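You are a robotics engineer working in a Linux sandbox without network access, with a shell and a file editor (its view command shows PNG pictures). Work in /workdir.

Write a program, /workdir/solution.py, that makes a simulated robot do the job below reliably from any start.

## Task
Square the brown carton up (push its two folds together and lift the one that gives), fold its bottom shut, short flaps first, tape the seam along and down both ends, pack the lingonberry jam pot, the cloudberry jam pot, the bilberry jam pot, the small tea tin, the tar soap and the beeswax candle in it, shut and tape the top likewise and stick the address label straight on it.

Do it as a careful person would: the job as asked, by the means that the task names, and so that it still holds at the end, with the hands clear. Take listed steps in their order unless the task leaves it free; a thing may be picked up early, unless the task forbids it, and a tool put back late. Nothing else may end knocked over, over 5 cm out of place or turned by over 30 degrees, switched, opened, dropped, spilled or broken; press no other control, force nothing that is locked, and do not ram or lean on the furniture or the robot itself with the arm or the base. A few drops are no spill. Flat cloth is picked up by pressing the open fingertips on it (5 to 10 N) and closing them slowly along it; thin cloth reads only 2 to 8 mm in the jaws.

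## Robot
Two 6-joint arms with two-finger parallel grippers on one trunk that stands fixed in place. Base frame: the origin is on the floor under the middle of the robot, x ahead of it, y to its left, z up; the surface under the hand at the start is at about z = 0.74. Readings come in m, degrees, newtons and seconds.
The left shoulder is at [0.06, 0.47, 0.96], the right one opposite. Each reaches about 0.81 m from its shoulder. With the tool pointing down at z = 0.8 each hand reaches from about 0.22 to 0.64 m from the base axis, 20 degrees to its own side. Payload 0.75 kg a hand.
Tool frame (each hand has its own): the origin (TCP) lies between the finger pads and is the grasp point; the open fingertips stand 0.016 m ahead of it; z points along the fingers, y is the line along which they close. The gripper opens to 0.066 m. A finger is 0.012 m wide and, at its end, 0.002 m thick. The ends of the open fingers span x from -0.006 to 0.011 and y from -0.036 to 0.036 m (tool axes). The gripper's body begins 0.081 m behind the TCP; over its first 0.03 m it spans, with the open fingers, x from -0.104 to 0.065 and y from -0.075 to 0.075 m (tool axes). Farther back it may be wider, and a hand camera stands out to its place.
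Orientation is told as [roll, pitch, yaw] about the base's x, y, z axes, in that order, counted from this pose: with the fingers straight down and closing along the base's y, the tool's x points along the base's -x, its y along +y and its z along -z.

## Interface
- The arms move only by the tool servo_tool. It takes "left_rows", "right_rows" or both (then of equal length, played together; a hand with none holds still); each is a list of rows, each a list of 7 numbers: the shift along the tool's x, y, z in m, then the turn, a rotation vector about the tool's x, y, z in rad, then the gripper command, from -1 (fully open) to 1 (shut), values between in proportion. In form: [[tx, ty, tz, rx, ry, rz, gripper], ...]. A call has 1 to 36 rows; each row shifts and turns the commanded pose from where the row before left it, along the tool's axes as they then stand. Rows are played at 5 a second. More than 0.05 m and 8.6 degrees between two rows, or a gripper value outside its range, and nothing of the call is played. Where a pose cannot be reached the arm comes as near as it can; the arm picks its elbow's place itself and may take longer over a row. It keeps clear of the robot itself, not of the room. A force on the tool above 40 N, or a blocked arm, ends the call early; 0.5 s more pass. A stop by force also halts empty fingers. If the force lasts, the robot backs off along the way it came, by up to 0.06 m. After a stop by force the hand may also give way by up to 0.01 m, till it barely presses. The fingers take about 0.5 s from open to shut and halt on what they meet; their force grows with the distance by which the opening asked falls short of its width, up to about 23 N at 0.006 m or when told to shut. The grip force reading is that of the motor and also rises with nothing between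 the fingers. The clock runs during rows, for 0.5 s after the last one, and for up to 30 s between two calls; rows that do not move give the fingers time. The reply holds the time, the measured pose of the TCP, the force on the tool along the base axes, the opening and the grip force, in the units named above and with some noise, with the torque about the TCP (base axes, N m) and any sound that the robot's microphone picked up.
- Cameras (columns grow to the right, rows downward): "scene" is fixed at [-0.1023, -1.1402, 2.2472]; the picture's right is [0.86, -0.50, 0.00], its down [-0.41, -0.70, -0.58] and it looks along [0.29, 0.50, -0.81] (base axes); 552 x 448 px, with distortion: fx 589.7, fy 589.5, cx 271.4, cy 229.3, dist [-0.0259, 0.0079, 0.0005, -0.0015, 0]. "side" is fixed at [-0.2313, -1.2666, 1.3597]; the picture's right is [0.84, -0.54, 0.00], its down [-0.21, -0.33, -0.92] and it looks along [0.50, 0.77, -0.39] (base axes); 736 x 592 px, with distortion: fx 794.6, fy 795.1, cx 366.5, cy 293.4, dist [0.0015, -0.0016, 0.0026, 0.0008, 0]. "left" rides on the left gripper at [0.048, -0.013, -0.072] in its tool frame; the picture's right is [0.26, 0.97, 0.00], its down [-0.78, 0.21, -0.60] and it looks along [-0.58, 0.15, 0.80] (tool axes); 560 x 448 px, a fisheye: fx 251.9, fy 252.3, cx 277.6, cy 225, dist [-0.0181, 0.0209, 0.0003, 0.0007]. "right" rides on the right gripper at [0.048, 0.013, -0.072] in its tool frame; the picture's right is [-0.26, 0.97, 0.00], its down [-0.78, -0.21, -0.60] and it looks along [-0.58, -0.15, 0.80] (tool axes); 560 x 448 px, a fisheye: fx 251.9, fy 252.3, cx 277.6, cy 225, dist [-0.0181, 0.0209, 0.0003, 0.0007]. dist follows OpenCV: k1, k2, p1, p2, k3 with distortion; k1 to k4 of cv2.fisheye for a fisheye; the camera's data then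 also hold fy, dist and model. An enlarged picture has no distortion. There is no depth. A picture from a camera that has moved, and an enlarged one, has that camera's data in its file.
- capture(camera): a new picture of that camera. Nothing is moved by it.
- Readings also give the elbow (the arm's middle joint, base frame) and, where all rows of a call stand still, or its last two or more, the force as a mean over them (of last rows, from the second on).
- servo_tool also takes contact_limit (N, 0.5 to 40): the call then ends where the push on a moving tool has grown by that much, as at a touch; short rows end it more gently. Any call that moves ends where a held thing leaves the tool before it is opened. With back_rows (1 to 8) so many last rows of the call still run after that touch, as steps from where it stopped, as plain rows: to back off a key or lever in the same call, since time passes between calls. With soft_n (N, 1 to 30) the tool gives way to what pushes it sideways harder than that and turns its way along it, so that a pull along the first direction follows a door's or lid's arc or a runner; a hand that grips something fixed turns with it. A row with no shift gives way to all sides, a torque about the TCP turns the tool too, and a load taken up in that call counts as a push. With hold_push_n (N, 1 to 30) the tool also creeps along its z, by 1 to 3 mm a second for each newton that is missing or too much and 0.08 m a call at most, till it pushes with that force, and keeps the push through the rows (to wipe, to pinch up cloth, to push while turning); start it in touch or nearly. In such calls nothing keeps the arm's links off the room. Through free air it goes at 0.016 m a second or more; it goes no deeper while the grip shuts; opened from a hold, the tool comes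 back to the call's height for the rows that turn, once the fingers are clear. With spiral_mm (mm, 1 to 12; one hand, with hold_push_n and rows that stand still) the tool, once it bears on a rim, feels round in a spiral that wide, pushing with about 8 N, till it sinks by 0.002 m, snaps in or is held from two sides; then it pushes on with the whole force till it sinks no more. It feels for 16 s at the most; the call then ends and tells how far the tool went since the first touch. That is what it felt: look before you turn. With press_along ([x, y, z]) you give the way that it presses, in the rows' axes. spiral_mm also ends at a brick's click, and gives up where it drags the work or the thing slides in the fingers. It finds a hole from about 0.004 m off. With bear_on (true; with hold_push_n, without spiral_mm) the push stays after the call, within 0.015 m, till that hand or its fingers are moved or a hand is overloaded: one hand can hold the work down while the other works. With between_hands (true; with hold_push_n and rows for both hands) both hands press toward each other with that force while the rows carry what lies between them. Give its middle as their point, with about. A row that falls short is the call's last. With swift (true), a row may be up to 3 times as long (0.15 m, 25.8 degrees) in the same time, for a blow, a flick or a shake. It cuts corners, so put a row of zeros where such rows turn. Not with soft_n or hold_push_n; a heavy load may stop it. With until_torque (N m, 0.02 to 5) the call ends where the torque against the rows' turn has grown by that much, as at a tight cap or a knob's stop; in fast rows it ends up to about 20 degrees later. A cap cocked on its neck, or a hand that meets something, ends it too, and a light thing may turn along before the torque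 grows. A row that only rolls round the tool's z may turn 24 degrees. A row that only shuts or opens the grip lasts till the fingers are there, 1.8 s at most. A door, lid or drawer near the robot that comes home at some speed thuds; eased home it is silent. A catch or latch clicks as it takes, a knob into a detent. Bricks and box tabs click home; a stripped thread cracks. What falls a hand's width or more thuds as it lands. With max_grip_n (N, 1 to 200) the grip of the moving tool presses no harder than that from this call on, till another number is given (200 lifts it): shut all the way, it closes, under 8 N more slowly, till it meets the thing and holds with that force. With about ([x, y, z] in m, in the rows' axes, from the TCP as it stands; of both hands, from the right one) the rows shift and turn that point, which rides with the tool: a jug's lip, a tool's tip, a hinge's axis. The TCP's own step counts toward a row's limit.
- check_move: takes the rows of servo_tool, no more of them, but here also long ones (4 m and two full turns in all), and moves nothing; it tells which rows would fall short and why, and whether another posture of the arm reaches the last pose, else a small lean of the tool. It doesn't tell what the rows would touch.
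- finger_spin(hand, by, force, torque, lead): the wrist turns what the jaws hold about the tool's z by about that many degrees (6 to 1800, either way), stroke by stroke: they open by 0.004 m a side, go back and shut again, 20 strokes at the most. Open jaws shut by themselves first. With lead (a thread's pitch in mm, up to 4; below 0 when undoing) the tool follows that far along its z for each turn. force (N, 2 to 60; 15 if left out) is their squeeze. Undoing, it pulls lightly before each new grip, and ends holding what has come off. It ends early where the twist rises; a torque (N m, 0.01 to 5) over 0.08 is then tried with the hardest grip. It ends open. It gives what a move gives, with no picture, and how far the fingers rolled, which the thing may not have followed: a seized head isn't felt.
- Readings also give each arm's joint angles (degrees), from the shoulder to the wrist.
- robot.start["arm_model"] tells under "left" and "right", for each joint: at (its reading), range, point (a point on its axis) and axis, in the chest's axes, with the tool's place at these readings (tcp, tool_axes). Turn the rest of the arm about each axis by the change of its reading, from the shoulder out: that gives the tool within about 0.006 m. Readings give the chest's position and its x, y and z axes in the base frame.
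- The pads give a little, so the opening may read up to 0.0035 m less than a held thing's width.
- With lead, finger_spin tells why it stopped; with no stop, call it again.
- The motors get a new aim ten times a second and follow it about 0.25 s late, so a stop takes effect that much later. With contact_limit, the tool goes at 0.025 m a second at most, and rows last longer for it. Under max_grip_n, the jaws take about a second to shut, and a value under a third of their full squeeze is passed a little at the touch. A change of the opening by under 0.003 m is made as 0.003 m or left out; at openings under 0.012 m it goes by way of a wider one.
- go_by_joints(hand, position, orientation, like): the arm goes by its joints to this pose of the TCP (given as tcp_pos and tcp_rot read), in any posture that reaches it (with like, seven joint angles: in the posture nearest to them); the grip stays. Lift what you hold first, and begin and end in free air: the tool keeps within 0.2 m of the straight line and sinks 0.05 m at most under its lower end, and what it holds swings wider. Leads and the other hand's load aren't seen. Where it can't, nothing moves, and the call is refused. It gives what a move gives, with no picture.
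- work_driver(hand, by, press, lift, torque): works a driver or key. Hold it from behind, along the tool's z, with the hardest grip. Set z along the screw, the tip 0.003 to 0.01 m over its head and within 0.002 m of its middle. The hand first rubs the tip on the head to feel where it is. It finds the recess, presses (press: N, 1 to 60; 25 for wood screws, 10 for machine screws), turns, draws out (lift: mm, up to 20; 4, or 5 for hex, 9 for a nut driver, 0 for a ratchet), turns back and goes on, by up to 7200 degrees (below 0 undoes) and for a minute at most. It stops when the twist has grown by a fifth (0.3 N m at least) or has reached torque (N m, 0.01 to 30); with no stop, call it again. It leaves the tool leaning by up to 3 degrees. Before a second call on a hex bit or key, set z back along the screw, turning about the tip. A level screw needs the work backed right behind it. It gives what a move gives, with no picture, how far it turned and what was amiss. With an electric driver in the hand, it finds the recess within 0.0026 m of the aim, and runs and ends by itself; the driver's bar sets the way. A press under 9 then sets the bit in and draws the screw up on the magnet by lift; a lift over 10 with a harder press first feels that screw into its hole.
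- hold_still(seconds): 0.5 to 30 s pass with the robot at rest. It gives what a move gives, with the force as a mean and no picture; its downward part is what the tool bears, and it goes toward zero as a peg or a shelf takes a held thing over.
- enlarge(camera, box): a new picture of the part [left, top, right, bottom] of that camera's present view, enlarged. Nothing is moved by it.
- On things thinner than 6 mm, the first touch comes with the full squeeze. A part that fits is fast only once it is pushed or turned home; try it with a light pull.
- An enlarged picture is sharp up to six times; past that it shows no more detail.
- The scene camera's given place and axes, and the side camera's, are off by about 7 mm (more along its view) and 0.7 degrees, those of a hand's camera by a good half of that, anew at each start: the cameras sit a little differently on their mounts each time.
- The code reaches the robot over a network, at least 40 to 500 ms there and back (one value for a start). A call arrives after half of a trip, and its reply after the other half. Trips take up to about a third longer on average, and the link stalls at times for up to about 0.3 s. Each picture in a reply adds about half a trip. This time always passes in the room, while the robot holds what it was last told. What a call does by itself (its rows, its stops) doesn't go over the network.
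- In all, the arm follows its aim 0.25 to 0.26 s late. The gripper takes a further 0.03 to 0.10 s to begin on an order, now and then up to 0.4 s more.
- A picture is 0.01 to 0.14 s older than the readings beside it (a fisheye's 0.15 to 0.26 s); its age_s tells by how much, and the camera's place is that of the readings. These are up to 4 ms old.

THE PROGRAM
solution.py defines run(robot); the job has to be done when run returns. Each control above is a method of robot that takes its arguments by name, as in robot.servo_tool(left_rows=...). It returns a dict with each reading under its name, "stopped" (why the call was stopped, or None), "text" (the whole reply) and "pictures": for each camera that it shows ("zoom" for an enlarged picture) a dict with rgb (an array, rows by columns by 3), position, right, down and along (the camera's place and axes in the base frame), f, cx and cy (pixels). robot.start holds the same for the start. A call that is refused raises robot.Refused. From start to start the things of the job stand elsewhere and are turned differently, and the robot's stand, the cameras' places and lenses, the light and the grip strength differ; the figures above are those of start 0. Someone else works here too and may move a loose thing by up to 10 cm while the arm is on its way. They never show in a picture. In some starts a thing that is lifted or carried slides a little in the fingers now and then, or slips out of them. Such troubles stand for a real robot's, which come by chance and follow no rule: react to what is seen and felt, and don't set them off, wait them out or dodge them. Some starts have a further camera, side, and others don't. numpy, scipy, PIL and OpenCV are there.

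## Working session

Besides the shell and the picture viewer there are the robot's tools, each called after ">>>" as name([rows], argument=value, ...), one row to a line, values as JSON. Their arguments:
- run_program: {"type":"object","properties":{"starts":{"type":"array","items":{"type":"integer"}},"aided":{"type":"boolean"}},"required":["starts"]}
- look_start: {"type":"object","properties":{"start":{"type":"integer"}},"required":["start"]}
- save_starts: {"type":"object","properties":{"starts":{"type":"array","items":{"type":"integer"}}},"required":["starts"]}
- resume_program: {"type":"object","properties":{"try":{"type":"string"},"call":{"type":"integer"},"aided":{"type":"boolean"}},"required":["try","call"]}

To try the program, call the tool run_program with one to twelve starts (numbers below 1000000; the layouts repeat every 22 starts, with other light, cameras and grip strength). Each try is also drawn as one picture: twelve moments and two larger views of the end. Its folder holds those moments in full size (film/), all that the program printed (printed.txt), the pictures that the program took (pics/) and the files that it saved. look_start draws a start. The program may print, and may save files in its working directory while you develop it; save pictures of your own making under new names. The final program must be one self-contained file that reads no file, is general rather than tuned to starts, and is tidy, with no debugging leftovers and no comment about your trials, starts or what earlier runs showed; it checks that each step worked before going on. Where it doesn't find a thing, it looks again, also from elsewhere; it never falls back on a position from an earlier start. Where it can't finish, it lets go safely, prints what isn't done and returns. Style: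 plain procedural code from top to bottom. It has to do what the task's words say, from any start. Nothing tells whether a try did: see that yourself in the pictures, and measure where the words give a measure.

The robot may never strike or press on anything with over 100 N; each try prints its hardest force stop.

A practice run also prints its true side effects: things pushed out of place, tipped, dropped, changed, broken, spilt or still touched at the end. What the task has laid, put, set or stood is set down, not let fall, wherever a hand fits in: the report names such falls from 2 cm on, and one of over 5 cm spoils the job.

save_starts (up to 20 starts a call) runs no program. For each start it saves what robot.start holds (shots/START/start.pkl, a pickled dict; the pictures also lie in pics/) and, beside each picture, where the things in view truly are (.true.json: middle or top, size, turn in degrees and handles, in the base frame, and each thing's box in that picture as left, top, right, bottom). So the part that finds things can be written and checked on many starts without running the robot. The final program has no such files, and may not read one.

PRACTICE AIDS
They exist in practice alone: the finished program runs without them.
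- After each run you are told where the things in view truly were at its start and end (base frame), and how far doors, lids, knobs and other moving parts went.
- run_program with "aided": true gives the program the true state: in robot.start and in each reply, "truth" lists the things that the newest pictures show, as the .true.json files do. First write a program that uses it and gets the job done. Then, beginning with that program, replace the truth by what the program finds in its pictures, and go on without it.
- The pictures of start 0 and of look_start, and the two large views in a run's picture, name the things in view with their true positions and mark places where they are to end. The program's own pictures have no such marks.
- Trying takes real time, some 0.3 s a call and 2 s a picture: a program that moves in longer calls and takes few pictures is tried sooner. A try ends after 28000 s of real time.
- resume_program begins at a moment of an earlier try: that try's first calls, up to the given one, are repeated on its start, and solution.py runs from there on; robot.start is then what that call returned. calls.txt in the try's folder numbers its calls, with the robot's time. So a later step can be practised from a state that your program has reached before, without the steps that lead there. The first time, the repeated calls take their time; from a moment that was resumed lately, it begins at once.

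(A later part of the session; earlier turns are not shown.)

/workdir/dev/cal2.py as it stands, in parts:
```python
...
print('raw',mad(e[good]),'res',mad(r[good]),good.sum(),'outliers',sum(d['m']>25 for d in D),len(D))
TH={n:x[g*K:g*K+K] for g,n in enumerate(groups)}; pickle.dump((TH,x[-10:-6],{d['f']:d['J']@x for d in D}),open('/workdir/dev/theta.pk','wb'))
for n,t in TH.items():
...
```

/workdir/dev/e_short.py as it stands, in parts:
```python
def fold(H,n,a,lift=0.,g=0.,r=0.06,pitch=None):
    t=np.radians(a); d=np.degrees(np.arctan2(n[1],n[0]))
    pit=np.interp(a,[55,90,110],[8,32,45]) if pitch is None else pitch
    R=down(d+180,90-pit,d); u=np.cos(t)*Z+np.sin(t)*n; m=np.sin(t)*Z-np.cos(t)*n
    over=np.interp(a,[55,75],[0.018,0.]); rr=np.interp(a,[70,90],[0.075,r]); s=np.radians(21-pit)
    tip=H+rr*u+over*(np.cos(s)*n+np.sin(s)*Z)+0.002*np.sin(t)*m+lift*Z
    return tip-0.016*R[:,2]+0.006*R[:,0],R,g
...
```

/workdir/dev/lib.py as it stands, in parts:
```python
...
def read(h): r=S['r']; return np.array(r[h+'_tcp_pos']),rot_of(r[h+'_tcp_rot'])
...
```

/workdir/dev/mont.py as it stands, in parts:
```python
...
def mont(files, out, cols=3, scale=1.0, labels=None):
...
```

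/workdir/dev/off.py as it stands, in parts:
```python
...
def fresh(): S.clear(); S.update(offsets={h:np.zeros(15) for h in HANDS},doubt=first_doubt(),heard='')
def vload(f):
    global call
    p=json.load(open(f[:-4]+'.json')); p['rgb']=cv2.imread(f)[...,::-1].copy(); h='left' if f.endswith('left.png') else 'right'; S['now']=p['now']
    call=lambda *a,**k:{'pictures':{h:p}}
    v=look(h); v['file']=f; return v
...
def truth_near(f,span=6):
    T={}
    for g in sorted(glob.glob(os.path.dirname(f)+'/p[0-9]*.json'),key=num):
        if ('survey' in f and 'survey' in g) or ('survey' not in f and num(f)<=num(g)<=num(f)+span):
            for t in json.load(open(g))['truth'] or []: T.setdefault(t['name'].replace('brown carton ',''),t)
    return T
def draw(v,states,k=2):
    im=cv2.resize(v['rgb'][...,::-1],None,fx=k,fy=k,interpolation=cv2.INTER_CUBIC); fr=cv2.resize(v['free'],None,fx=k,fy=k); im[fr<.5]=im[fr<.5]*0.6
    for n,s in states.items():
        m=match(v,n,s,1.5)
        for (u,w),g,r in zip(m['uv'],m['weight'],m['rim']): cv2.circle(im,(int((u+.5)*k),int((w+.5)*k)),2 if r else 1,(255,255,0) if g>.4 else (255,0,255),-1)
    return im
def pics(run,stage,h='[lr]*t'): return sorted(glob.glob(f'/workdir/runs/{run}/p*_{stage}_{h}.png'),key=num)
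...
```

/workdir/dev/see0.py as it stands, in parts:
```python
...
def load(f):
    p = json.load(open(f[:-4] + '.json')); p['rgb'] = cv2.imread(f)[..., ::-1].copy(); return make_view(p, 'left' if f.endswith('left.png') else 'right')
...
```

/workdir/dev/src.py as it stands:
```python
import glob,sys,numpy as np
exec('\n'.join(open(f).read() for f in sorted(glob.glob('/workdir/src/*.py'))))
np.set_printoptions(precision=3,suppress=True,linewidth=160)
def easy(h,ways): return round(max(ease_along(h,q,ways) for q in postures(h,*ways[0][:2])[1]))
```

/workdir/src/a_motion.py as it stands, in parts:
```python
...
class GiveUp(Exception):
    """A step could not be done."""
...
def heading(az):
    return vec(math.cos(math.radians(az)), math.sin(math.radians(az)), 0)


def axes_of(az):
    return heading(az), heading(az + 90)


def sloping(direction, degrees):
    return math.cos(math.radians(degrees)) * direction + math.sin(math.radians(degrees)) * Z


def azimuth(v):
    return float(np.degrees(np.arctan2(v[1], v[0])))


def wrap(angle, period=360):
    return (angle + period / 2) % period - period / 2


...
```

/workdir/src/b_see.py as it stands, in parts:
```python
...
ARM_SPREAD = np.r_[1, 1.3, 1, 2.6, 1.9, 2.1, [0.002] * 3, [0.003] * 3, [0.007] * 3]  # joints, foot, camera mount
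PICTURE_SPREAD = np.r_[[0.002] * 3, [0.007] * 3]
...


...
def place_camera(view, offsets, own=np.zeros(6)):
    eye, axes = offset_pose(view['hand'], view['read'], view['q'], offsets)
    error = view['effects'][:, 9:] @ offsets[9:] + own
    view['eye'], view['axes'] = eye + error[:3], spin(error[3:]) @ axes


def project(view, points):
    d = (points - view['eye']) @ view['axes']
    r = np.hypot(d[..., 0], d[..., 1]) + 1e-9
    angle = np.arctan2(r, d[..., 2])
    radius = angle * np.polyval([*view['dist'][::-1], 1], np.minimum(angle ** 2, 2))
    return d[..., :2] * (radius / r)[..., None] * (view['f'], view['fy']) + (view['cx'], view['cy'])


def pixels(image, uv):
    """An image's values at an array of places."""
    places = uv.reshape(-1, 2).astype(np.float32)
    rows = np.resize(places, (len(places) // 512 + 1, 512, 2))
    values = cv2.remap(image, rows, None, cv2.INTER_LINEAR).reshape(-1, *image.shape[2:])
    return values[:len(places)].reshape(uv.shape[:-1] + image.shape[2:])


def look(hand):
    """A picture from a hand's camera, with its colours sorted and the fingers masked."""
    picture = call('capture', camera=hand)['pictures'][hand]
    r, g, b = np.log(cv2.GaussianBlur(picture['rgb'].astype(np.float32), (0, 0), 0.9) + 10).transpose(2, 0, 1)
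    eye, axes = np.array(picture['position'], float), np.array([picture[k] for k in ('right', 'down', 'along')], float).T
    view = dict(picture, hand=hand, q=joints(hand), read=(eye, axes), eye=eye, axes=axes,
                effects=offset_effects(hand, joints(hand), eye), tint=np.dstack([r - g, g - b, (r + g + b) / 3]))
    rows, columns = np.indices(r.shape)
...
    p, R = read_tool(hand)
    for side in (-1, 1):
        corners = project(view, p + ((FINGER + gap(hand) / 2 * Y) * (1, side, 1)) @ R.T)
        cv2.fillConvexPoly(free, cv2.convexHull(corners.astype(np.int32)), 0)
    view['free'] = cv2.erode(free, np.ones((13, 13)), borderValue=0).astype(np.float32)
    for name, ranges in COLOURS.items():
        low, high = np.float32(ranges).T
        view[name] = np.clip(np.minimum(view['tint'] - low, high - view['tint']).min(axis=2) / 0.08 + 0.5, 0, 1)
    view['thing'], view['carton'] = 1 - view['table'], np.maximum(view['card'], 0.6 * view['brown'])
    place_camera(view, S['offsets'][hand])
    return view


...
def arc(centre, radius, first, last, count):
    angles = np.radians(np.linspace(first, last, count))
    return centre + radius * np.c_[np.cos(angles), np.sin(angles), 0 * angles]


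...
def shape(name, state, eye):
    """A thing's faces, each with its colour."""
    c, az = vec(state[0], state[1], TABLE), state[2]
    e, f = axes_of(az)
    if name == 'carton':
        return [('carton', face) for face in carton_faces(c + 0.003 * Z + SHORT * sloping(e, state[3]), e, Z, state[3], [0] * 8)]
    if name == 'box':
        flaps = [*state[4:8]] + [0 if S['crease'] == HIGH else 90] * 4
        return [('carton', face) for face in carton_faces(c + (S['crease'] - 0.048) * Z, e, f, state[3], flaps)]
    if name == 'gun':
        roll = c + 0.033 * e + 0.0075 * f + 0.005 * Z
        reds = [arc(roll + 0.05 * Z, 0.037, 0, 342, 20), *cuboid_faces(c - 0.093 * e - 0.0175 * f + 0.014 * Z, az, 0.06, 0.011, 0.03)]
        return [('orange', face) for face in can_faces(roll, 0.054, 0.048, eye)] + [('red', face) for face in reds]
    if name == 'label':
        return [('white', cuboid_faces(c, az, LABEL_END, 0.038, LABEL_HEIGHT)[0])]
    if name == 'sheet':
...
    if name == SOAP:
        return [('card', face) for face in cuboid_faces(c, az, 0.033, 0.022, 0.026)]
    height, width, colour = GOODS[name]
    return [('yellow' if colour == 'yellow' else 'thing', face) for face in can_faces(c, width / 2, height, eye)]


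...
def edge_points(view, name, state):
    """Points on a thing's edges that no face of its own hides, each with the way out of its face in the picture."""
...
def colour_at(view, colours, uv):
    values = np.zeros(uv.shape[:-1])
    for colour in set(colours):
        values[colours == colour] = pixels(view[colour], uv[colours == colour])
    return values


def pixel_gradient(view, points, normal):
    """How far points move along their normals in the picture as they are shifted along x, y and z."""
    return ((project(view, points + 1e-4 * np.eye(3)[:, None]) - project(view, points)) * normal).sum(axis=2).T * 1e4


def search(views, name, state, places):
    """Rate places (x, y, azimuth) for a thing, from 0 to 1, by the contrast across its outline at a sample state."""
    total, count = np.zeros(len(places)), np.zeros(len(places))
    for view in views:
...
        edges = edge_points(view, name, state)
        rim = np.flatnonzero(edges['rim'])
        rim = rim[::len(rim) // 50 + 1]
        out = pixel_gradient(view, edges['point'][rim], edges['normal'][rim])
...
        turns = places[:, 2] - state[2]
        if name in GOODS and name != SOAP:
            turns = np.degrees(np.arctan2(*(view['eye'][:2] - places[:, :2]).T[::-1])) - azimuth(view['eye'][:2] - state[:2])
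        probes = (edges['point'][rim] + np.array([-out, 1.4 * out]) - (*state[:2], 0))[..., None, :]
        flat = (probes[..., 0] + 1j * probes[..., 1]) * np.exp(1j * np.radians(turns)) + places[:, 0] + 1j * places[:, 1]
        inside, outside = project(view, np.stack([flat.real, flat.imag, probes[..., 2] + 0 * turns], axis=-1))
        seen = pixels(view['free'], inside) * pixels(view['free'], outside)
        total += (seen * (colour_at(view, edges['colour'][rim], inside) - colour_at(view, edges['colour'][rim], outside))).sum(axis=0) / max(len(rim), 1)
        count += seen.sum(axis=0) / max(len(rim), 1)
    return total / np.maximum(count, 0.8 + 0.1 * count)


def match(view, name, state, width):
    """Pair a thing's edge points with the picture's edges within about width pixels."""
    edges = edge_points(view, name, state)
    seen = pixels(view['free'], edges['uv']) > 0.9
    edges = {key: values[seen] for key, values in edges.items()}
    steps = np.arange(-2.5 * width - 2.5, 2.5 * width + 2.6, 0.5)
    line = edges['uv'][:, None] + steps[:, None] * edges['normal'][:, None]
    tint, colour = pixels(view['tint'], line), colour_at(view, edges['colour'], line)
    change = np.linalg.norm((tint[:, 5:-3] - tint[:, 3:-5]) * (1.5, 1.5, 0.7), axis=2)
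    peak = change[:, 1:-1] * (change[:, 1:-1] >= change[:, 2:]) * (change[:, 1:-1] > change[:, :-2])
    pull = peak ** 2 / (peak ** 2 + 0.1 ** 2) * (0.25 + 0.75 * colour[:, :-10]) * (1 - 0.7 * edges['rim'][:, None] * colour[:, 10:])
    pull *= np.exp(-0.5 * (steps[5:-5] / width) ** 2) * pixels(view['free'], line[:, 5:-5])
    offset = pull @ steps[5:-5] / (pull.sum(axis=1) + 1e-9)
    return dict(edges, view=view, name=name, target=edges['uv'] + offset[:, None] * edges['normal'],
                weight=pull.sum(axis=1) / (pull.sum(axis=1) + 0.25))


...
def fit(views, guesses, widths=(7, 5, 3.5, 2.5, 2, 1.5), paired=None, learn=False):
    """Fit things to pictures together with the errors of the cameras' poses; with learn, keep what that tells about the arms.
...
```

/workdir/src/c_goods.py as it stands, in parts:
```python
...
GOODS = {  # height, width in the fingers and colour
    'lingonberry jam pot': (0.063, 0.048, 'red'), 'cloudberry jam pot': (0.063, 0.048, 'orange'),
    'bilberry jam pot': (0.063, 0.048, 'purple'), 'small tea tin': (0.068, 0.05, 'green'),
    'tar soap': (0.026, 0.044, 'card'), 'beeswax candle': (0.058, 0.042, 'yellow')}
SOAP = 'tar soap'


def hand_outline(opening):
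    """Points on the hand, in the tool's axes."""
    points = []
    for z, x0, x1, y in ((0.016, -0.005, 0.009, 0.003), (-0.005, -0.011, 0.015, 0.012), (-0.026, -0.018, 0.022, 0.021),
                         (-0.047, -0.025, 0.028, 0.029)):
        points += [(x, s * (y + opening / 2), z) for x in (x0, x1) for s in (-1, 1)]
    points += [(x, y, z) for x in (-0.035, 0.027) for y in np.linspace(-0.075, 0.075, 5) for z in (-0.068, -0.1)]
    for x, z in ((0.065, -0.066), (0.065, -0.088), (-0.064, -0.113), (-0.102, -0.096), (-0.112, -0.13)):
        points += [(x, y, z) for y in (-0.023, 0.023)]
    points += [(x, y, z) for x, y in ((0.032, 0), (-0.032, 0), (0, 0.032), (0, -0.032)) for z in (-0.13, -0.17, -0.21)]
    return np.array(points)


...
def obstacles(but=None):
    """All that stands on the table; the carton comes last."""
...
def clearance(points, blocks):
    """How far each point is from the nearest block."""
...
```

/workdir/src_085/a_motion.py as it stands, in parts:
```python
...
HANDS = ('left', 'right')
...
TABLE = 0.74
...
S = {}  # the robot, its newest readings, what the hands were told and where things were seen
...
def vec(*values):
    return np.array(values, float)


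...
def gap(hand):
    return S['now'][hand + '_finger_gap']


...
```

View /workdir/v/a.png

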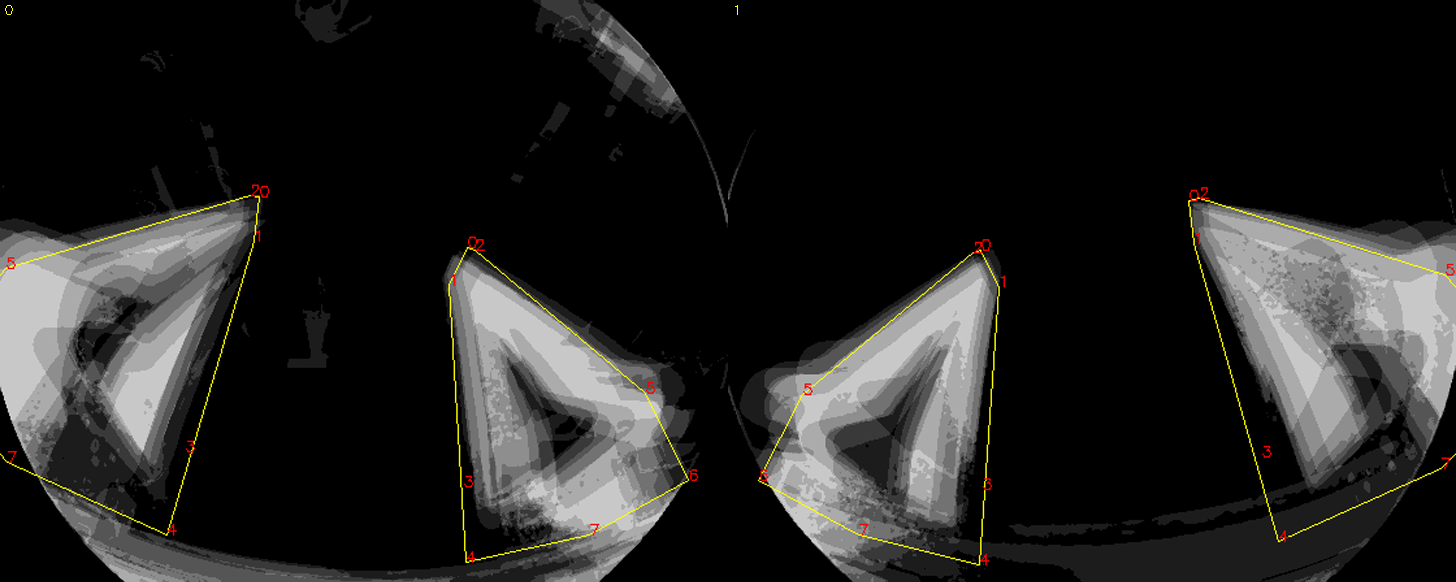

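```bash
cd /workdir; python3 - <<'E'
p='/workdir/src/b_see.py'; s=open(p).read()
s=s.replace('''    finger = np.array([(x, y, z) for z, x0, x1, thick in FINGER for x in (x0, x1) for y in (0, thick)])
''','').replace("((finger + gap(hand) / 2 * Y)","((FINGER + gap(hand) / 2 * Y)")
s=s.replace('''PICTURE_SPREAD = np.r_[[0.002] * 3, [0.007] * 3]
''','''PICTURE_SPREAD = np.r_[[0.002] * 3, [0.007] * 3]
FINGER = np.array([(0.01, 0, 0.016), (-0.005, 0, 0.016), (-0.026, 0, -0.066), (0.017, 0.048, -0.04), (0.01, 0.05, -0.066)])
''')
s=s.replace("free = (np.hypot(columns - view['cx'], rows - view['cy']) < 1.08 * view['f']).astype(np.uint8)","free = ((np.hypot(columns - view['cx'], rows - view['cy']) < 1.1 * view['f']) & (rows < 405)).astype(np.uint8)")
s=s.replace('''        up = SHEET[1] * sloping(e, SHEET[2])
        return [('white', c + SHEET[0] * np.array([f, -f, -f, f]) + np.outer((0, 0, 1, 1), up))]''','''        return [('white', c + 0.003 * Z + np.outer((1, -1, -1, 1), 0.21 * f) + np.outer((0, 0, 1, 1), 0.297 * sloping(e, 60)))]''')
s=s.replace("out *= 0.005 / np","out *= (0.011 if name in ('carton', 'box', 'sheet') else 0.005) / np")
s=s.replace('''    for view in views:
        edges = edge_points(view, name, state)
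        rim =''','''    for view in views:
        place_camera(view, S['offsets'][view['hand']])
        edges = edge_points(view, name, state)
        rim =''')
open(p,'w').write(s)
p='/workdir/src/c_goods.py'; s=open(p).read()
a=s.index("SHEET = ["); b=s.index("\n\ndef hand_outline")
s=s[:a]+s[b:]
s=s.replace('''    for z, x0, x1, y in FINGER:
''','''    for z, x0, x1, y in ((0.016, -0.005, 0.009, 0.003), (-0.005, -0.011, 0.015, 0.012), (-0.026, -0.018, 0.022, 0.021),
                         (-0.047, -0.025, 0.028, 0.029)):
''')
open(p,'w').write(s)
E
cat > src/b_zfind.py <<'E'
# ---------------------------------------------------------------- finding things

SURVEY = (('left', 0.34, 0.28, 90), ('left', 0.42, 0.18, 72), ('left', 0.33, 0.04, 90), ('left', 0.4, -0.02, 68),
          ('right', 0.34, -0.8, 90), ('right', 0.42, -0.62, 72), ('right', 0.34, -0.5, 90), ('right', 0.42, -0.27, 72),
          ('right', 0.34, -0.17, 90))  # hand, x, y and pitch
LANDMARKS = {  # a height on the thing, its colour there, the azimuths to try and the rest of its state
    'carton': (0.005, 'card', range(-150, 30, 5), [1.5]), 'gun': (0.05, 'orange', range(-180, 180, 6), []),
    'label': (0.075, 'white', range(-90, 90, 6), []), 'sheet': (0.005, 'white', range(-20, 21, 4), []),
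    'tar soap': (0.026, 'card', range(-90, 90, 12), []), 'beeswax candle': (0.05, 'yellow', [0], [])}


def grid(*axes):
    return np.stack(np.meshgrid(*axes, indexing='ij'), axis=-1).reshape(-1, len(axes)).astype(float)


def state_of(place, *rest):
    return vec(place[0][0], place[0][1], place[1], *rest)


def place_of(state):
    return vec(state[0], state[1], TABLE), float(state[2])


def spot(views, name, spots):
    """The state that suits a landmark best among spots on the table, and its rating."""
    height, colour, azimuths, rest = LANDMARKS[name]
    near = sum(pixels(cv2.dilate(view[colour] * view['free'], np.ones((13, 13))), project(view, spots + height * Z)) for view in views)
    if near.max() < 0.8:
        return None, 0
    places = np.array([(x, y, az) for x, y, _ in spots[near >= 0.8] for az in azimuths])
    sample = vec(*np.median(places, axis=0), *rest)
    rating = search(views, name, sample, places)
    return vec(*places[rating.argmax()], *rest), rating.max()


def take_bearings(views):
    """Find the landmarks picture by picture, then let those seen more than once tell the arms' offsets."""
    spots, guesses, paired = grid(np.arange(0.22, 0.86, 0.008), np.arange(-1, 0.5, 0.008), [TABLE]), {}, []
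    for name in LANDMARKS:
        sightings = []
        for view in views:
            state, rating = spot([view], name, spots)
            if rating > 0.45:
                state, support = fit([view], {name: state})[name]
                sightings += [(rating * support, state, match(view, name, state, 1.5))] if support > 0.6 else []
        if sightings:
            guesses[name] = best = max(sightings, key=lambda s: s[0])[1]
            paired += [m for _, state, m in sightings if np.linalg.norm(state[:2] - best[:2]) < 0.07 and abs(state[2] - best[2]) < 20]
    found = fit(views, guesses, paired=paired, learn=True) if guesses else {}
    return {name: state for name, (state, support) in found.items() if support > 0.5}


def map_table(views):
    """Spots on the table, with a margin to its edges."""
    xs, ys = np.arange(0.15, 1, 0.005), np.arange(-1.15, 0.6, 0.005)
    spots = grid(xs, ys, [TABLE])
    seen, red = (sum(pixels(view[k] * view['free'], project(view, spots)) for view in views) for k in ('free', 'table'))
    mask = cv2.morphologyEx((red > 0.45 * seen + 0.1).astype(np.uint8).reshape(len(xs), -1), cv2.MORPH_OPEN, np.ones((7, 7)))
    parts = cv2.findContours(mask, cv2.RETR_EXTERNAL, cv2.CHAIN_APPROX_SIMPLE)[0]
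    if not parts:
        raise GiveUp('the table is not to be seen')
    top = cv2.fillConvexPoly(0 * mask, cv2.convexHull(max(parts, key=cv2.contourArea)), 1)
    return spots[cv2.erode(top, np.ones((13, 13)), borderValue=0).ravel() > 0]


def side_colours(views, place):
    """How much of a can's side is seen in each good's colour."""
    shares, seen = np.zeros(len(GOODS)), 1
    for view in views:
        way = view['eye'] - vec(place[0], place[1], TABLE)
        heights = [h for h in np.arange(0.006, 0.05, 0.004) if (0.065 - h) * np.linalg.norm(way[:2]) > 0.006 * way[2]]
        if heights:
            side = np.concatenate([arc(vec(place[0], place[1], TABLE + h), 0.021, azimuth(way) - 60, azimuth(way) + 60, 7) for h in heights])
            uv = project(view, side)
            shares += [pixels(view[colour] * view['free'], uv).sum() for _, _, colour in GOODS.values()]
            seen += (pixels(view['free'], uv) * (1 - pixels(view['white'], uv))).sum()
    return dict(zip(GOODS, shares / seen))


def spot_cans(views, names, spots):
    """Where the round goods of these names stand among spots, as far as they are seen."""
    places, peaks = spots * (1, 1, 0), []
    rating = search(views, 'cloudberry jam pot', np.median(places, axis=0), places)
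    while rating.max() > 0.3 and len(peaks) < 8:
        peaks.append((places[rating.argmax()], rating.max()))
        rating[np.linalg.norm(places - peaks[-1][0], axis=1) < 0.045] = 0
    scores = np.array([[good * (0.25 + side_colours(views, place)[name]) for place, good in peaks] for name in names]).reshape(len(names), -1)
    return {names[i]: peaks[j][0] for i, j in zip(*linear_sum_assignment(-scores)) if scores[i, j] > 0.15}


def right_way_round(views, state):
    """The flat carton's state, or its half turn: the slits between the flaps lie 0.15 m from the first fold."""
    def brightness(s):
        (c, az), lows = place_of(s), []
        points = c + 0.006 * Z + grid(np.arange(0.037, 0.056, 0.002), [-0.1, -0.085, -0.07, 0.07, 0.085, 0.1]) @ axes_of(az)
        for view in views:
            uv = project(view, points).reshape(-1, 6, 2)
            lows += list(pixels(view['tint'], uv)[..., 2].min(axis=0)[pixels(view['free'], uv).min(axis=0) > 0.9])
        return np.mean(lows) if lows else 4.4

    return min(state, state + vec(*0.15 * heading(state[2])[:2], 180, 0), key=brightness)


def read_survey(views):
    """Note what the pictures show of all things. Tells which are missing."""
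    states = take_bearings(views)
    missing = [name for name in ('carton', 'gun', 'label', 'sheet') if name not in states]
    if missing:
        return missing
    states['carton'] = right_way_round(views, states['carton'])
    S.update({name: place_of(states[name]) for name in ('carton', 'gun', 'label', 'sheet')}, goods={})
    S['wall angle'], S['table'] = 1.5, map_table(views)
    spots = S['table'][clearance(S['table'], obstacles()) > 0.012]
    state, rating = spot(views, SOAP, spots)
    if rating > 0.3:
        states[SOAP], spots = state, spots[np.linalg.norm(spots[:, :2] - state[:2], axis=1) > 0.04]
    states.update(spot_cans(views, [name for name in GOODS if name != SOAP], spots))
    found = fit(views, states, learn=True)
    S.update({name: place_of(found[name][0]) for name in ('carton', 'gun', 'label', 'sheet')})
    S['goods'] = {name: place_of(found[name][0]) for name in GOODS if name in found and found[name][1] > 0.35}
    log('   supports', {name[:6]: round(float(v[1]), 2) for name, v in found.items()})
    return [name for name in GOODS if name not in S['goods']]
E
cat >> dev/off.py <<'E'
def log(*a): print(*a)
def true_states(T):
    o={}
    for n,t in T.items():
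        k={'red tape gun':'gun','address label':'label','brown carton':'carton'}.get(n,n)
        if k in GOODS or k in('gun','label','carton'): o[k]=vec(*t['centre'][:2],t['yaw']+90*(k=='label'))
    return o
def report(T):
    out=[]
    for k,s in true_states(T).items():
        p=S['goods'].get(k) if k in GOODS else S.get(k)
        out.append(k[:4]+(' MISSING' if p is None else ' %+.0f,%+.0f'%tuple((p[0][:2]-s[:2])*1000)+('' if k in GOODS and k!=SOAP else ',%+.1f'%wrap(p[1]-s[2],180 if k==SOAP else 360))))
    return ' | '.join(out)
E
cat > dev/t9.py <<'E'
exec(open('/workdir/dev/off.py').read())
TH,G,E=pickle.load(open('dev/theta.pk','rb')); ims=[]; np.set_printoptions(precision=1)
for run in sys.argv[1:]:
    fresh(); V=[vload(f) for f in pics(run,'survey')]; t0=time.time()
    print(run,read_survey(V),round(time.time()-t0,1),'sheet',S['sheet'][0]*100,'table',S['table'].min(0)[:2]*100,S['table'].max(0)[:2]*100); print('  ',report(truth_near(V[0]['file'])))
    for h in HANDS: t=TH.get((run.split('_')[1],h),np.zeros(17)); print('  ',h,S['offsets'][h][:6],t[:6],S['offsets'][h][9:12]*1000,t[9:12])
E
python3 dev/t9.py 085_start14 085_start8 084_start11 085_start1 > /tmp/o1 2>&1 & python3 dev/t9.py 085_start20 084_start9 084_start13; wait; cat /tmp/o1
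```

```text
   supports {'carton': 0.93, 'gun': 0.85, 'label': 0.94, 'sheet': 1.0, 'tar so': 0.95, 'beeswa': 0.87, 'lingon': 0.8, 'cloudb': 0.84, 'bilber': 0.76, 'small ': 0.91}
085_start20 [] 16.0 sheet [ 68.1 -32.6  74. ] table [ 24.5 -92. ] [89.  31.5]
   cart +6,-1,+1.4 | ling +0,-2 | clou +0,+1 | bilb -3,+2 | smal +3,-2 | tar  +1,-1,+0.5 | bees +3,+1 | labe +0,+3,+0.5 | gun +13,+4,+2.5
   left [ 1.  -0.4  0.1 -3.1 -0.4 -0.8] [ 1.2  0.3 -0.1 -3.2 -1.5  0.1] [-0.5 -0.7 -2.4] [ 4.3 -3.6 -3.1]
   right [ 0.4  0.5 -1.5 -0.4 -1.9  1.1] [-0.7 -0.9  1.1 -0.4 -3.3  1.3] [-0.1 -0.1 -9.4] [ 4.3  6.2 -7.7]
   supports {'carton': 0.96, 'gun': 0.85, 'label': 0.94, 'sheet': 0.98, 'tar so': 0.98, 'beeswa': 0.93, 'lingon': 0.88, 'cloudb': 0.94, 'bilber': 0.86, 'small ': 0.95}
084_start9 [] 16.0 sheet [ 71.7 -33.3  74. ] table [ 28.5 -87.5] [93. 36.]
   cart -6,-4,-0.9 | ling -4,-5 | clou -2,-0 | bilb +2,-5 | smal +4,-2 | tar  -3,-1,-1.4 | bees +1,+1 | labe -5,-7,-0.5 | gun -4,-6,+0.3
   left [-0.8  0.5 -0.2  1.1  0.4  1. ] [-0.5  1.3 -0.8  1.4  0.5  0.1] [ 0.5  1.7 -3.4] [ 5.1  0.5 -5.5]
   right [ 0.9  1.2 -1.  -4.5 -0.3 -3.3] [ 1.7  0.7 -0.  -4.8 -0.8 -2.8] [-0.2 -2.3 -3.1] [-2.6 -2.4  2.9]
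   supports {'carton': 0.93, 'gun': 0.82, 'label': 0.99, 'sheet': 0.97, 'tar so': 0.97, 'beeswa': 0.88, 'lingon': 0.92, 'cloudb': 0.93, 'bilber': 0.83, 'small ': 0.92}
084_start13 [] 18.9 sheet [ 70.3 -47.7  74. ] table [  29.5 -107.5] [93. 16.]
   cart -1,+0,+0.3 | ling +0,+1 | clou -0,+0 | bilb -2,-1 | smal -3,+2 | tar  +0,+2,+0.1 | bees +1,-0 | labe -4,+0,+0.1 | gun +6,+0,+2.0
   left [-0.5  0.3 -0.4  1.2  0.7 -1.1] [-0.2  1.  -0.6  0.9  0.2 -1.1] [-0.9 -0.4 -1.4] [ 3.7 -0.7 -4.3]
   right [ 0.9  2.5 -2.  -2.   0.5 -1.2] [ 0.5  1.4 -0.5 -1.9 -0.2 -1.2] [-1.1  0.3 -3.2] [1.8 2.5 0.6]
   supports {'carton': 0.94, 'gun': 0.83, 'label': 0.96, 'sheet': 0.96, 'tar so': 0.55, 'beeswa': 0.95, 'lingon': 0.89, 'cloudb': 0.94, 'bilber': 0.75, 'small ': 0.91}
085_start14 [] 16.4 sheet [ 72.8 -25.7  74. ] table [ 28.5 -87.5] [92.  36.5]
   cart -10,+1,-0.3 | ling -10,+2 | clou -9,+4 | bilb -10,+0 | smal -9,+1 | tar  -6,+0,-59.5 | bees -7,+2 | labe -10,+0,-0.7 | gun -3,+1,+1.8
   left [-1.   0.2 -0.2  3.   2.6  1.4] [-0.5  1.8 -1.5  3.   2.8  1.2] [ 0.1  0.6 -0.3] [ 2.6 -2.9 -3.9]
   right [ 0.2  0.5 -0.5 -0.3  1.1 -4.4] [ 0.7  0.5  0.1 -0.7  0.6 -3.4] [ 0.6 -1.6 -1.1] [ 3.6 -0.1  2.6]
   supports {'carton': 0.95, 'gun': 0.84, 'label': 0.95, 'sheet': 0.95, 'tar so': 0.95, 'beeswa': 0.91, 'lingon': 0.77, 'cloudb': 0.86, 'bilber': 0.9, 'small ': 0.88}
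085_start8 [] 16.7 sheet [ 63.5 -33.8  74. ] table [ 29.  -97.5] [92.  26.5]
   cart -4,+5,+0.6 | ling -5,+4 | clou -5,+5 | bilb -3,+3 | smal -5,+5 | tar  -3,+4,-0.2 | bees -3,+5 | labe -7,+3,-0.1 | gun +2,+5,+1.7
   left [ 0.8  0.4  0.5 -1.3  0.5  2.8] [ 0.5  0.9 -0.1 -1.2  0.5  2.2] [-0.5 -0.7 -2.4] [ 0.7 -4.2 -1.1]
   right [-0.9  2.3 -1.9  3.4 -0.5  0.2] [-1.1  0.8  0.2  3.2 -1.5  0.5] [-2.4  0.5 -7. ] [-0.1  2.1 -1.3]
   supports {'carton': 0.95, 'gun': 0.86, 'label': 0.95, 'sheet': 0.98, 'tar so': 0.92, 'beeswa': 0.92, 'lingon': 0.89, 'cloudb': 0.92, 'bilber': 0.93, 'small ': 0.93}
084_start11 [] 16.5 sheet [ 72.9 -15.7  74. ] table [ 28. -82.] [92. 42.]
   cart -13,+3,+0.3 | ling -12,+5 | clou -11,+7 | bilb -9,+8 | smal -9,+6 | tar  -9,+5,-0.9 | bees -11,+5 | labe -12,+3,-0.9 | gun -11,+1,+1.2
   left [-0.1  0.4  0.1  2.2  2.4  1.1] [-0.1  1.7 -0.4  2.4  1.9  0.2] [-1.1  1.7 -4.2] [-4.  -1.7 -4.4]
   right [-0.4 -0.4  0.5  0.4  0.9 -0.2] [-0.4  0.3 -0.6 -0.2  2.   0.3] [-1.  -2.5 -3.4] [-0.7 -0.4  0.7]
Traceback (most recent call last):
  File "/workdir/dev/t9.py", line 5, in <module>
    print(run,read_survey(V),round(time.time()-t0,1),'sheet',S['sheet'][0]*100,'table',S['table'].min(0)[:2]*100,S['table'].max(0)[:2]*100); print('  ',report(truth_near(V[0]['file'])))
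                                                             ~^^^^^^^^^
KeyError: 'sheet'
```

```bash
cd /workdir; python3 - <<'E'
p='/workdir/src/b_see.py'; s=open(p).read()
a=s.index("def search("); b=s.index("def match(")
s=s[:a]+'''def search(views, name, state, spots):
    """Rate spots for a thing that is turned as in state, from 0 to 1, by the colours' contrast across its outline."""
    total, count = np.zeros(len(spots)), np.zeros(len(spots))
    for view in views:
        place_camera(view, S['offsets'][view['hand']])
        edges = edge_points(view, name, state)
        rim = np.flatnonzero(edges['rim'])
        rim = rim[::len(rim) // 40 + 1]
        out = pixel_gradient(view, edges['point'][rim], edges['normal'][rim])
        out *= (0.011 if name in ('carton', 'box', 'sheet') else 0.005) / np.linalg.norm(out, axis=1)[:, None]
        eye, centre, places = (p[..., 0] + 1j * p[..., 1] for p in (view['eye'], state, spots))
        swing = np.exp(1j * np.angle((eye - places) / (eye - centre)) * (name in CANS))
        probes = (edges['point'][rim] + np.array([-out, 1.4 * out]))[..., None, :]
        flat = (probes[..., 0] + 1j * probes[..., 1] - centre) * swing + places
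        inside, outside = project(view, np.stack([flat.real, flat.imag, probes[..., 2] + 0 * flat.real], axis=-1))
        seen = pixels(view['free'], inside) * pixels(view['free'], outside) / max(len(rim), 1)
        total += (seen * (colour_at(view, edges['colour'][rim], inside) - colour_at(view, edges['colour'][rim], outside))).sum(axis=0)
        count += seen.sum(axis=0)
    return total / np.maximum(count, 0.8 + 0.1 * count)


def best_state(views, name, spots, azimuths, rest=()):
    """The best rating among spots and azimuths, and its state. A second round takes the outline as it looks there."""
    for _ in range(2):
        ratings = np.array([search(views, name, vec(*np.median(spots, axis=0)[:2], az, *rest), spots) for az in azimuths])
        row, column = np.unravel_index(ratings.argmax(), ratings.shape)
        state, spots = vec(*spots[column, :2], azimuths[row], *rest), spots[column] + grid(*2 * [np.arange(-0.015, 0.016, 0.005)], [0])
    return ratings.max(), state


'''+s[b:]
open(p,'w').write(s)
p='/workdir/src/b_zfind.py'; s=open(p).read()
s=s.replace('''        return None, 0
    places = np.array([(x, y, az) for x, y, _ in spots[near >= 0.8] for az in azimuths])
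    sample = vec(*np.median(places, axis=0), *rest)
    rating = search(views, name, sample, places)
    return vec(*places[rating.argmax()], *rest), rating.max()
''','''        return 0, None
    return best_state(views, name, spots[near >= 0.8], azimuths, rest)
''').replace("state, rating = spot(","rating, state = spot(").replace('"""The state that suits a landmark best among spots on the table, and its rating."""','"""The best rating for a landmark among spots on the table, and its state."""')
s=s.replace("[name for name in GOODS if name != SOAP], spots","CANS, spots")
s=s.replace('''            if rating > 0.45:
''','''            if DEBUG and rating > 0.2: log('    ', name, view.get('file', '')[-22:], round(rating, 2), state)
            if rating > 0.45:
''')
s=s.replace("SURVEY = (","DEBUG = False\nSURVEY = (",1)
open(p,'w').write(s)
p='/workdir/src/c_goods.py'; s=open(p).read()
s=s.replace("SOAP = 'tar soap'\n","SOAP = 'tar soap'\nCANS = [name for name in GOODS if name != SOAP]\n")
open(p,'w').write(s)
E
cat > dev/t8.py <<'E'
exec(open('/workdir/dev/off.py').read())
DEBUG=True; fresh(); V=[vload(f) for f in pics(sys.argv[1],'survey')]; t0=time.time(); st=take_bearings(V); print(st,time.time()-t0)
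mont([draw(v,st) for v in V],'v/a.png',3,.5)
E
python3 dev/t8.py 085_start1
```

```text
     carton 1/p002_survey_left.png 0.41 [0.238 0.384 0.    1.5  ]
     carton 1/p004_survey_left.png 0.24 [0.282 0.431 0.    1.5  ]
     carton 1/p006_survey_left.png 0.36 [  0.242   0.395 -80.      1.5  ]
     carton /p008_survey_right.png 0.28 [ 0.427 -0.341  5.     1.5  ]
     carton /p010_survey_right.png 0.46 [  0.453  -0.245 -85.      1.5  ]
     carton /p012_survey_right.png 0.76 [  0.421  -0.227 -90.      1.5  ]
     carton /p014_survey_right.png 0.6 [  0.415  -0.274 -85.      1.5  ]
     carton /p016_survey_right.png 0.89 [  0.42   -0.272 -90.      1.5  ]
     gun 1/p002_survey_left.png 0.25 [   0.631    0.4   -120.   ]
     gun 1/p004_survey_left.png 0.24 [   0.607    0.4   -108.   ]
     gun 1/p006_survey_left.png 0.26 [   0.308    0.39  -174.   ]
     gun /p008_survey_right.png 0.2 [  0.573  -0.989 -42.   ]
     gun /p010_survey_right.png 0.53 [  0.476  -0.629 -30.   ]
     gun /p012_survey_right.png 0.67 [ 0.46  -0.648  6.   ]
     gun /p014_survey_right.png 0.46 [ 0.455 -0.671 -6.   ]
     gun /p016_survey_right.png 0.6 [ 0.46  -0.648  6.   ]
     label 1/p002_survey_left.png 0.24 [ 0.449 -0.071 36.   ]
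     label 1/p004_survey_left.png 0.58 [ 0.607 -0.003  6.   ]
     label 1/p006_survey_left.png 1.0 [0.604 0.    0.   ]
     label /p008_survey_right.png 0.2 [ 0.796 -1.015 72.   ]
     label /p010_survey_right.png 0.38 [ 0.709 -0.52   0.   ]
     label /p012_survey_right.png 0.56 [ 0.644 -0.48  84.   ]
     label /p014_survey_right.png 0.85 [ 0.572 -0.024  0.   ]
     label /p016_survey_right.png 0.53 [  0.615  -0.216 -90.   ]
     sheet 1/p004_survey_left.png 0.23 [ 0.724 -0.344  8.   ]
     sheet /p010_survey_right.png 0.22 [  0.708  -0.267 -12.   ]
     sheet /p012_survey_right.png 0.32 [ 0.799 -0.368  8.   ]
     sheet /p014_survey_right.png 0.28 [ 0.681 -0.472  8.   ]
     sheet /p016_survey_right.png 0.43 [ 0.652 -0.376  4.   ]
     tar soap 1/p002_survey_left.png 0.97 [ 0.361  0.086 66.   ]
     tar soap 1/p004_survey_left.png 0.59 [  0.513   0.419 -78.   ]
     tar soap 1/p006_survey_left.png 0.96 [ 0.356  0.088 66.   ]
     tar soap /p008_survey_right.png 0.41 [  0.244  -0.656 -78.   ]
     tar soap /p010_survey_right.png 0.56 [  0.548  -0.461 -90.   ]
     tar soap /p012_survey_right.png 0.71 [ 0.743 -0.411  6.   ]
     tar soap /p014_survey_right.png 0.79 [ 0.724 -0.274 54.   ]
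     tar soap /p016_survey_right.png 0.92 [ 0.711 -0.269 54.   ]
     beeswax candle 1/p002_survey_left.png 0.91 [0.439 0.    0.   ]
     beeswax candle 1/p004_survey_left.png 0.99 [ 0.452 -0.013  0.   ]
     beeswax candle 1/p006_survey_left.png 0.99 [ 0.444 -0.005  0.   ]
     beeswax candle /p014_survey_right.png 0.35 [ 0.412 -0.005  0.   ]
     beeswax candle /p016_survey_right.png 0.99 [ 0.409 -0.011  0.   ]
{'carton': array([  0.45 ,  -0.279, -89.807,   2.645]), 'gun': array([ 0.479, -0.691, 11.597]), 'label': array([ 0.6  , -0.023, -0.33 ]), 'tar soap': array([ 0.363,  0.076, 65.194]), 'beeswax candle': array([ 0.441, -0.017,  0.   ])} 11.524081230163574
```

```bash
cd /workdir; cat > dev/t7.py <<'E'
exec(open('/workdir/dev/off.py').read())
ims=[]
for run,k in (('085_start1',7),('085_start1',6),('085_start14',7)):
    fresh(); v=vload(pics(run,'survey')[k]); ims+=[v['rgb'][...,::-1],(np.dstack([v['white'],v['card'],v['table']])*255).astype(np.uint8),(np.dstack([v['orange'],v['gold'],v['red']])*255).astype(np.uint8)]
    print(v['tint'][[260,300,330],[290,300,310]])
mont(ims,'v/a.png',3,.85)
E
python3 dev/t7.py
```

```text
[[0.124 0.041 4.974]
 [0.025 0.021 5.468]
 [0.086 0.106 5.136]]
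[[0.055 0.054 5.318]
 [0.092 0.104 4.937]
 [0.493 0.534 4.595]]
[[ 0.632  0.088  4.192]
 [-0.    -0.012  5.486]
 [-0.01  -0.013  5.521]]
```

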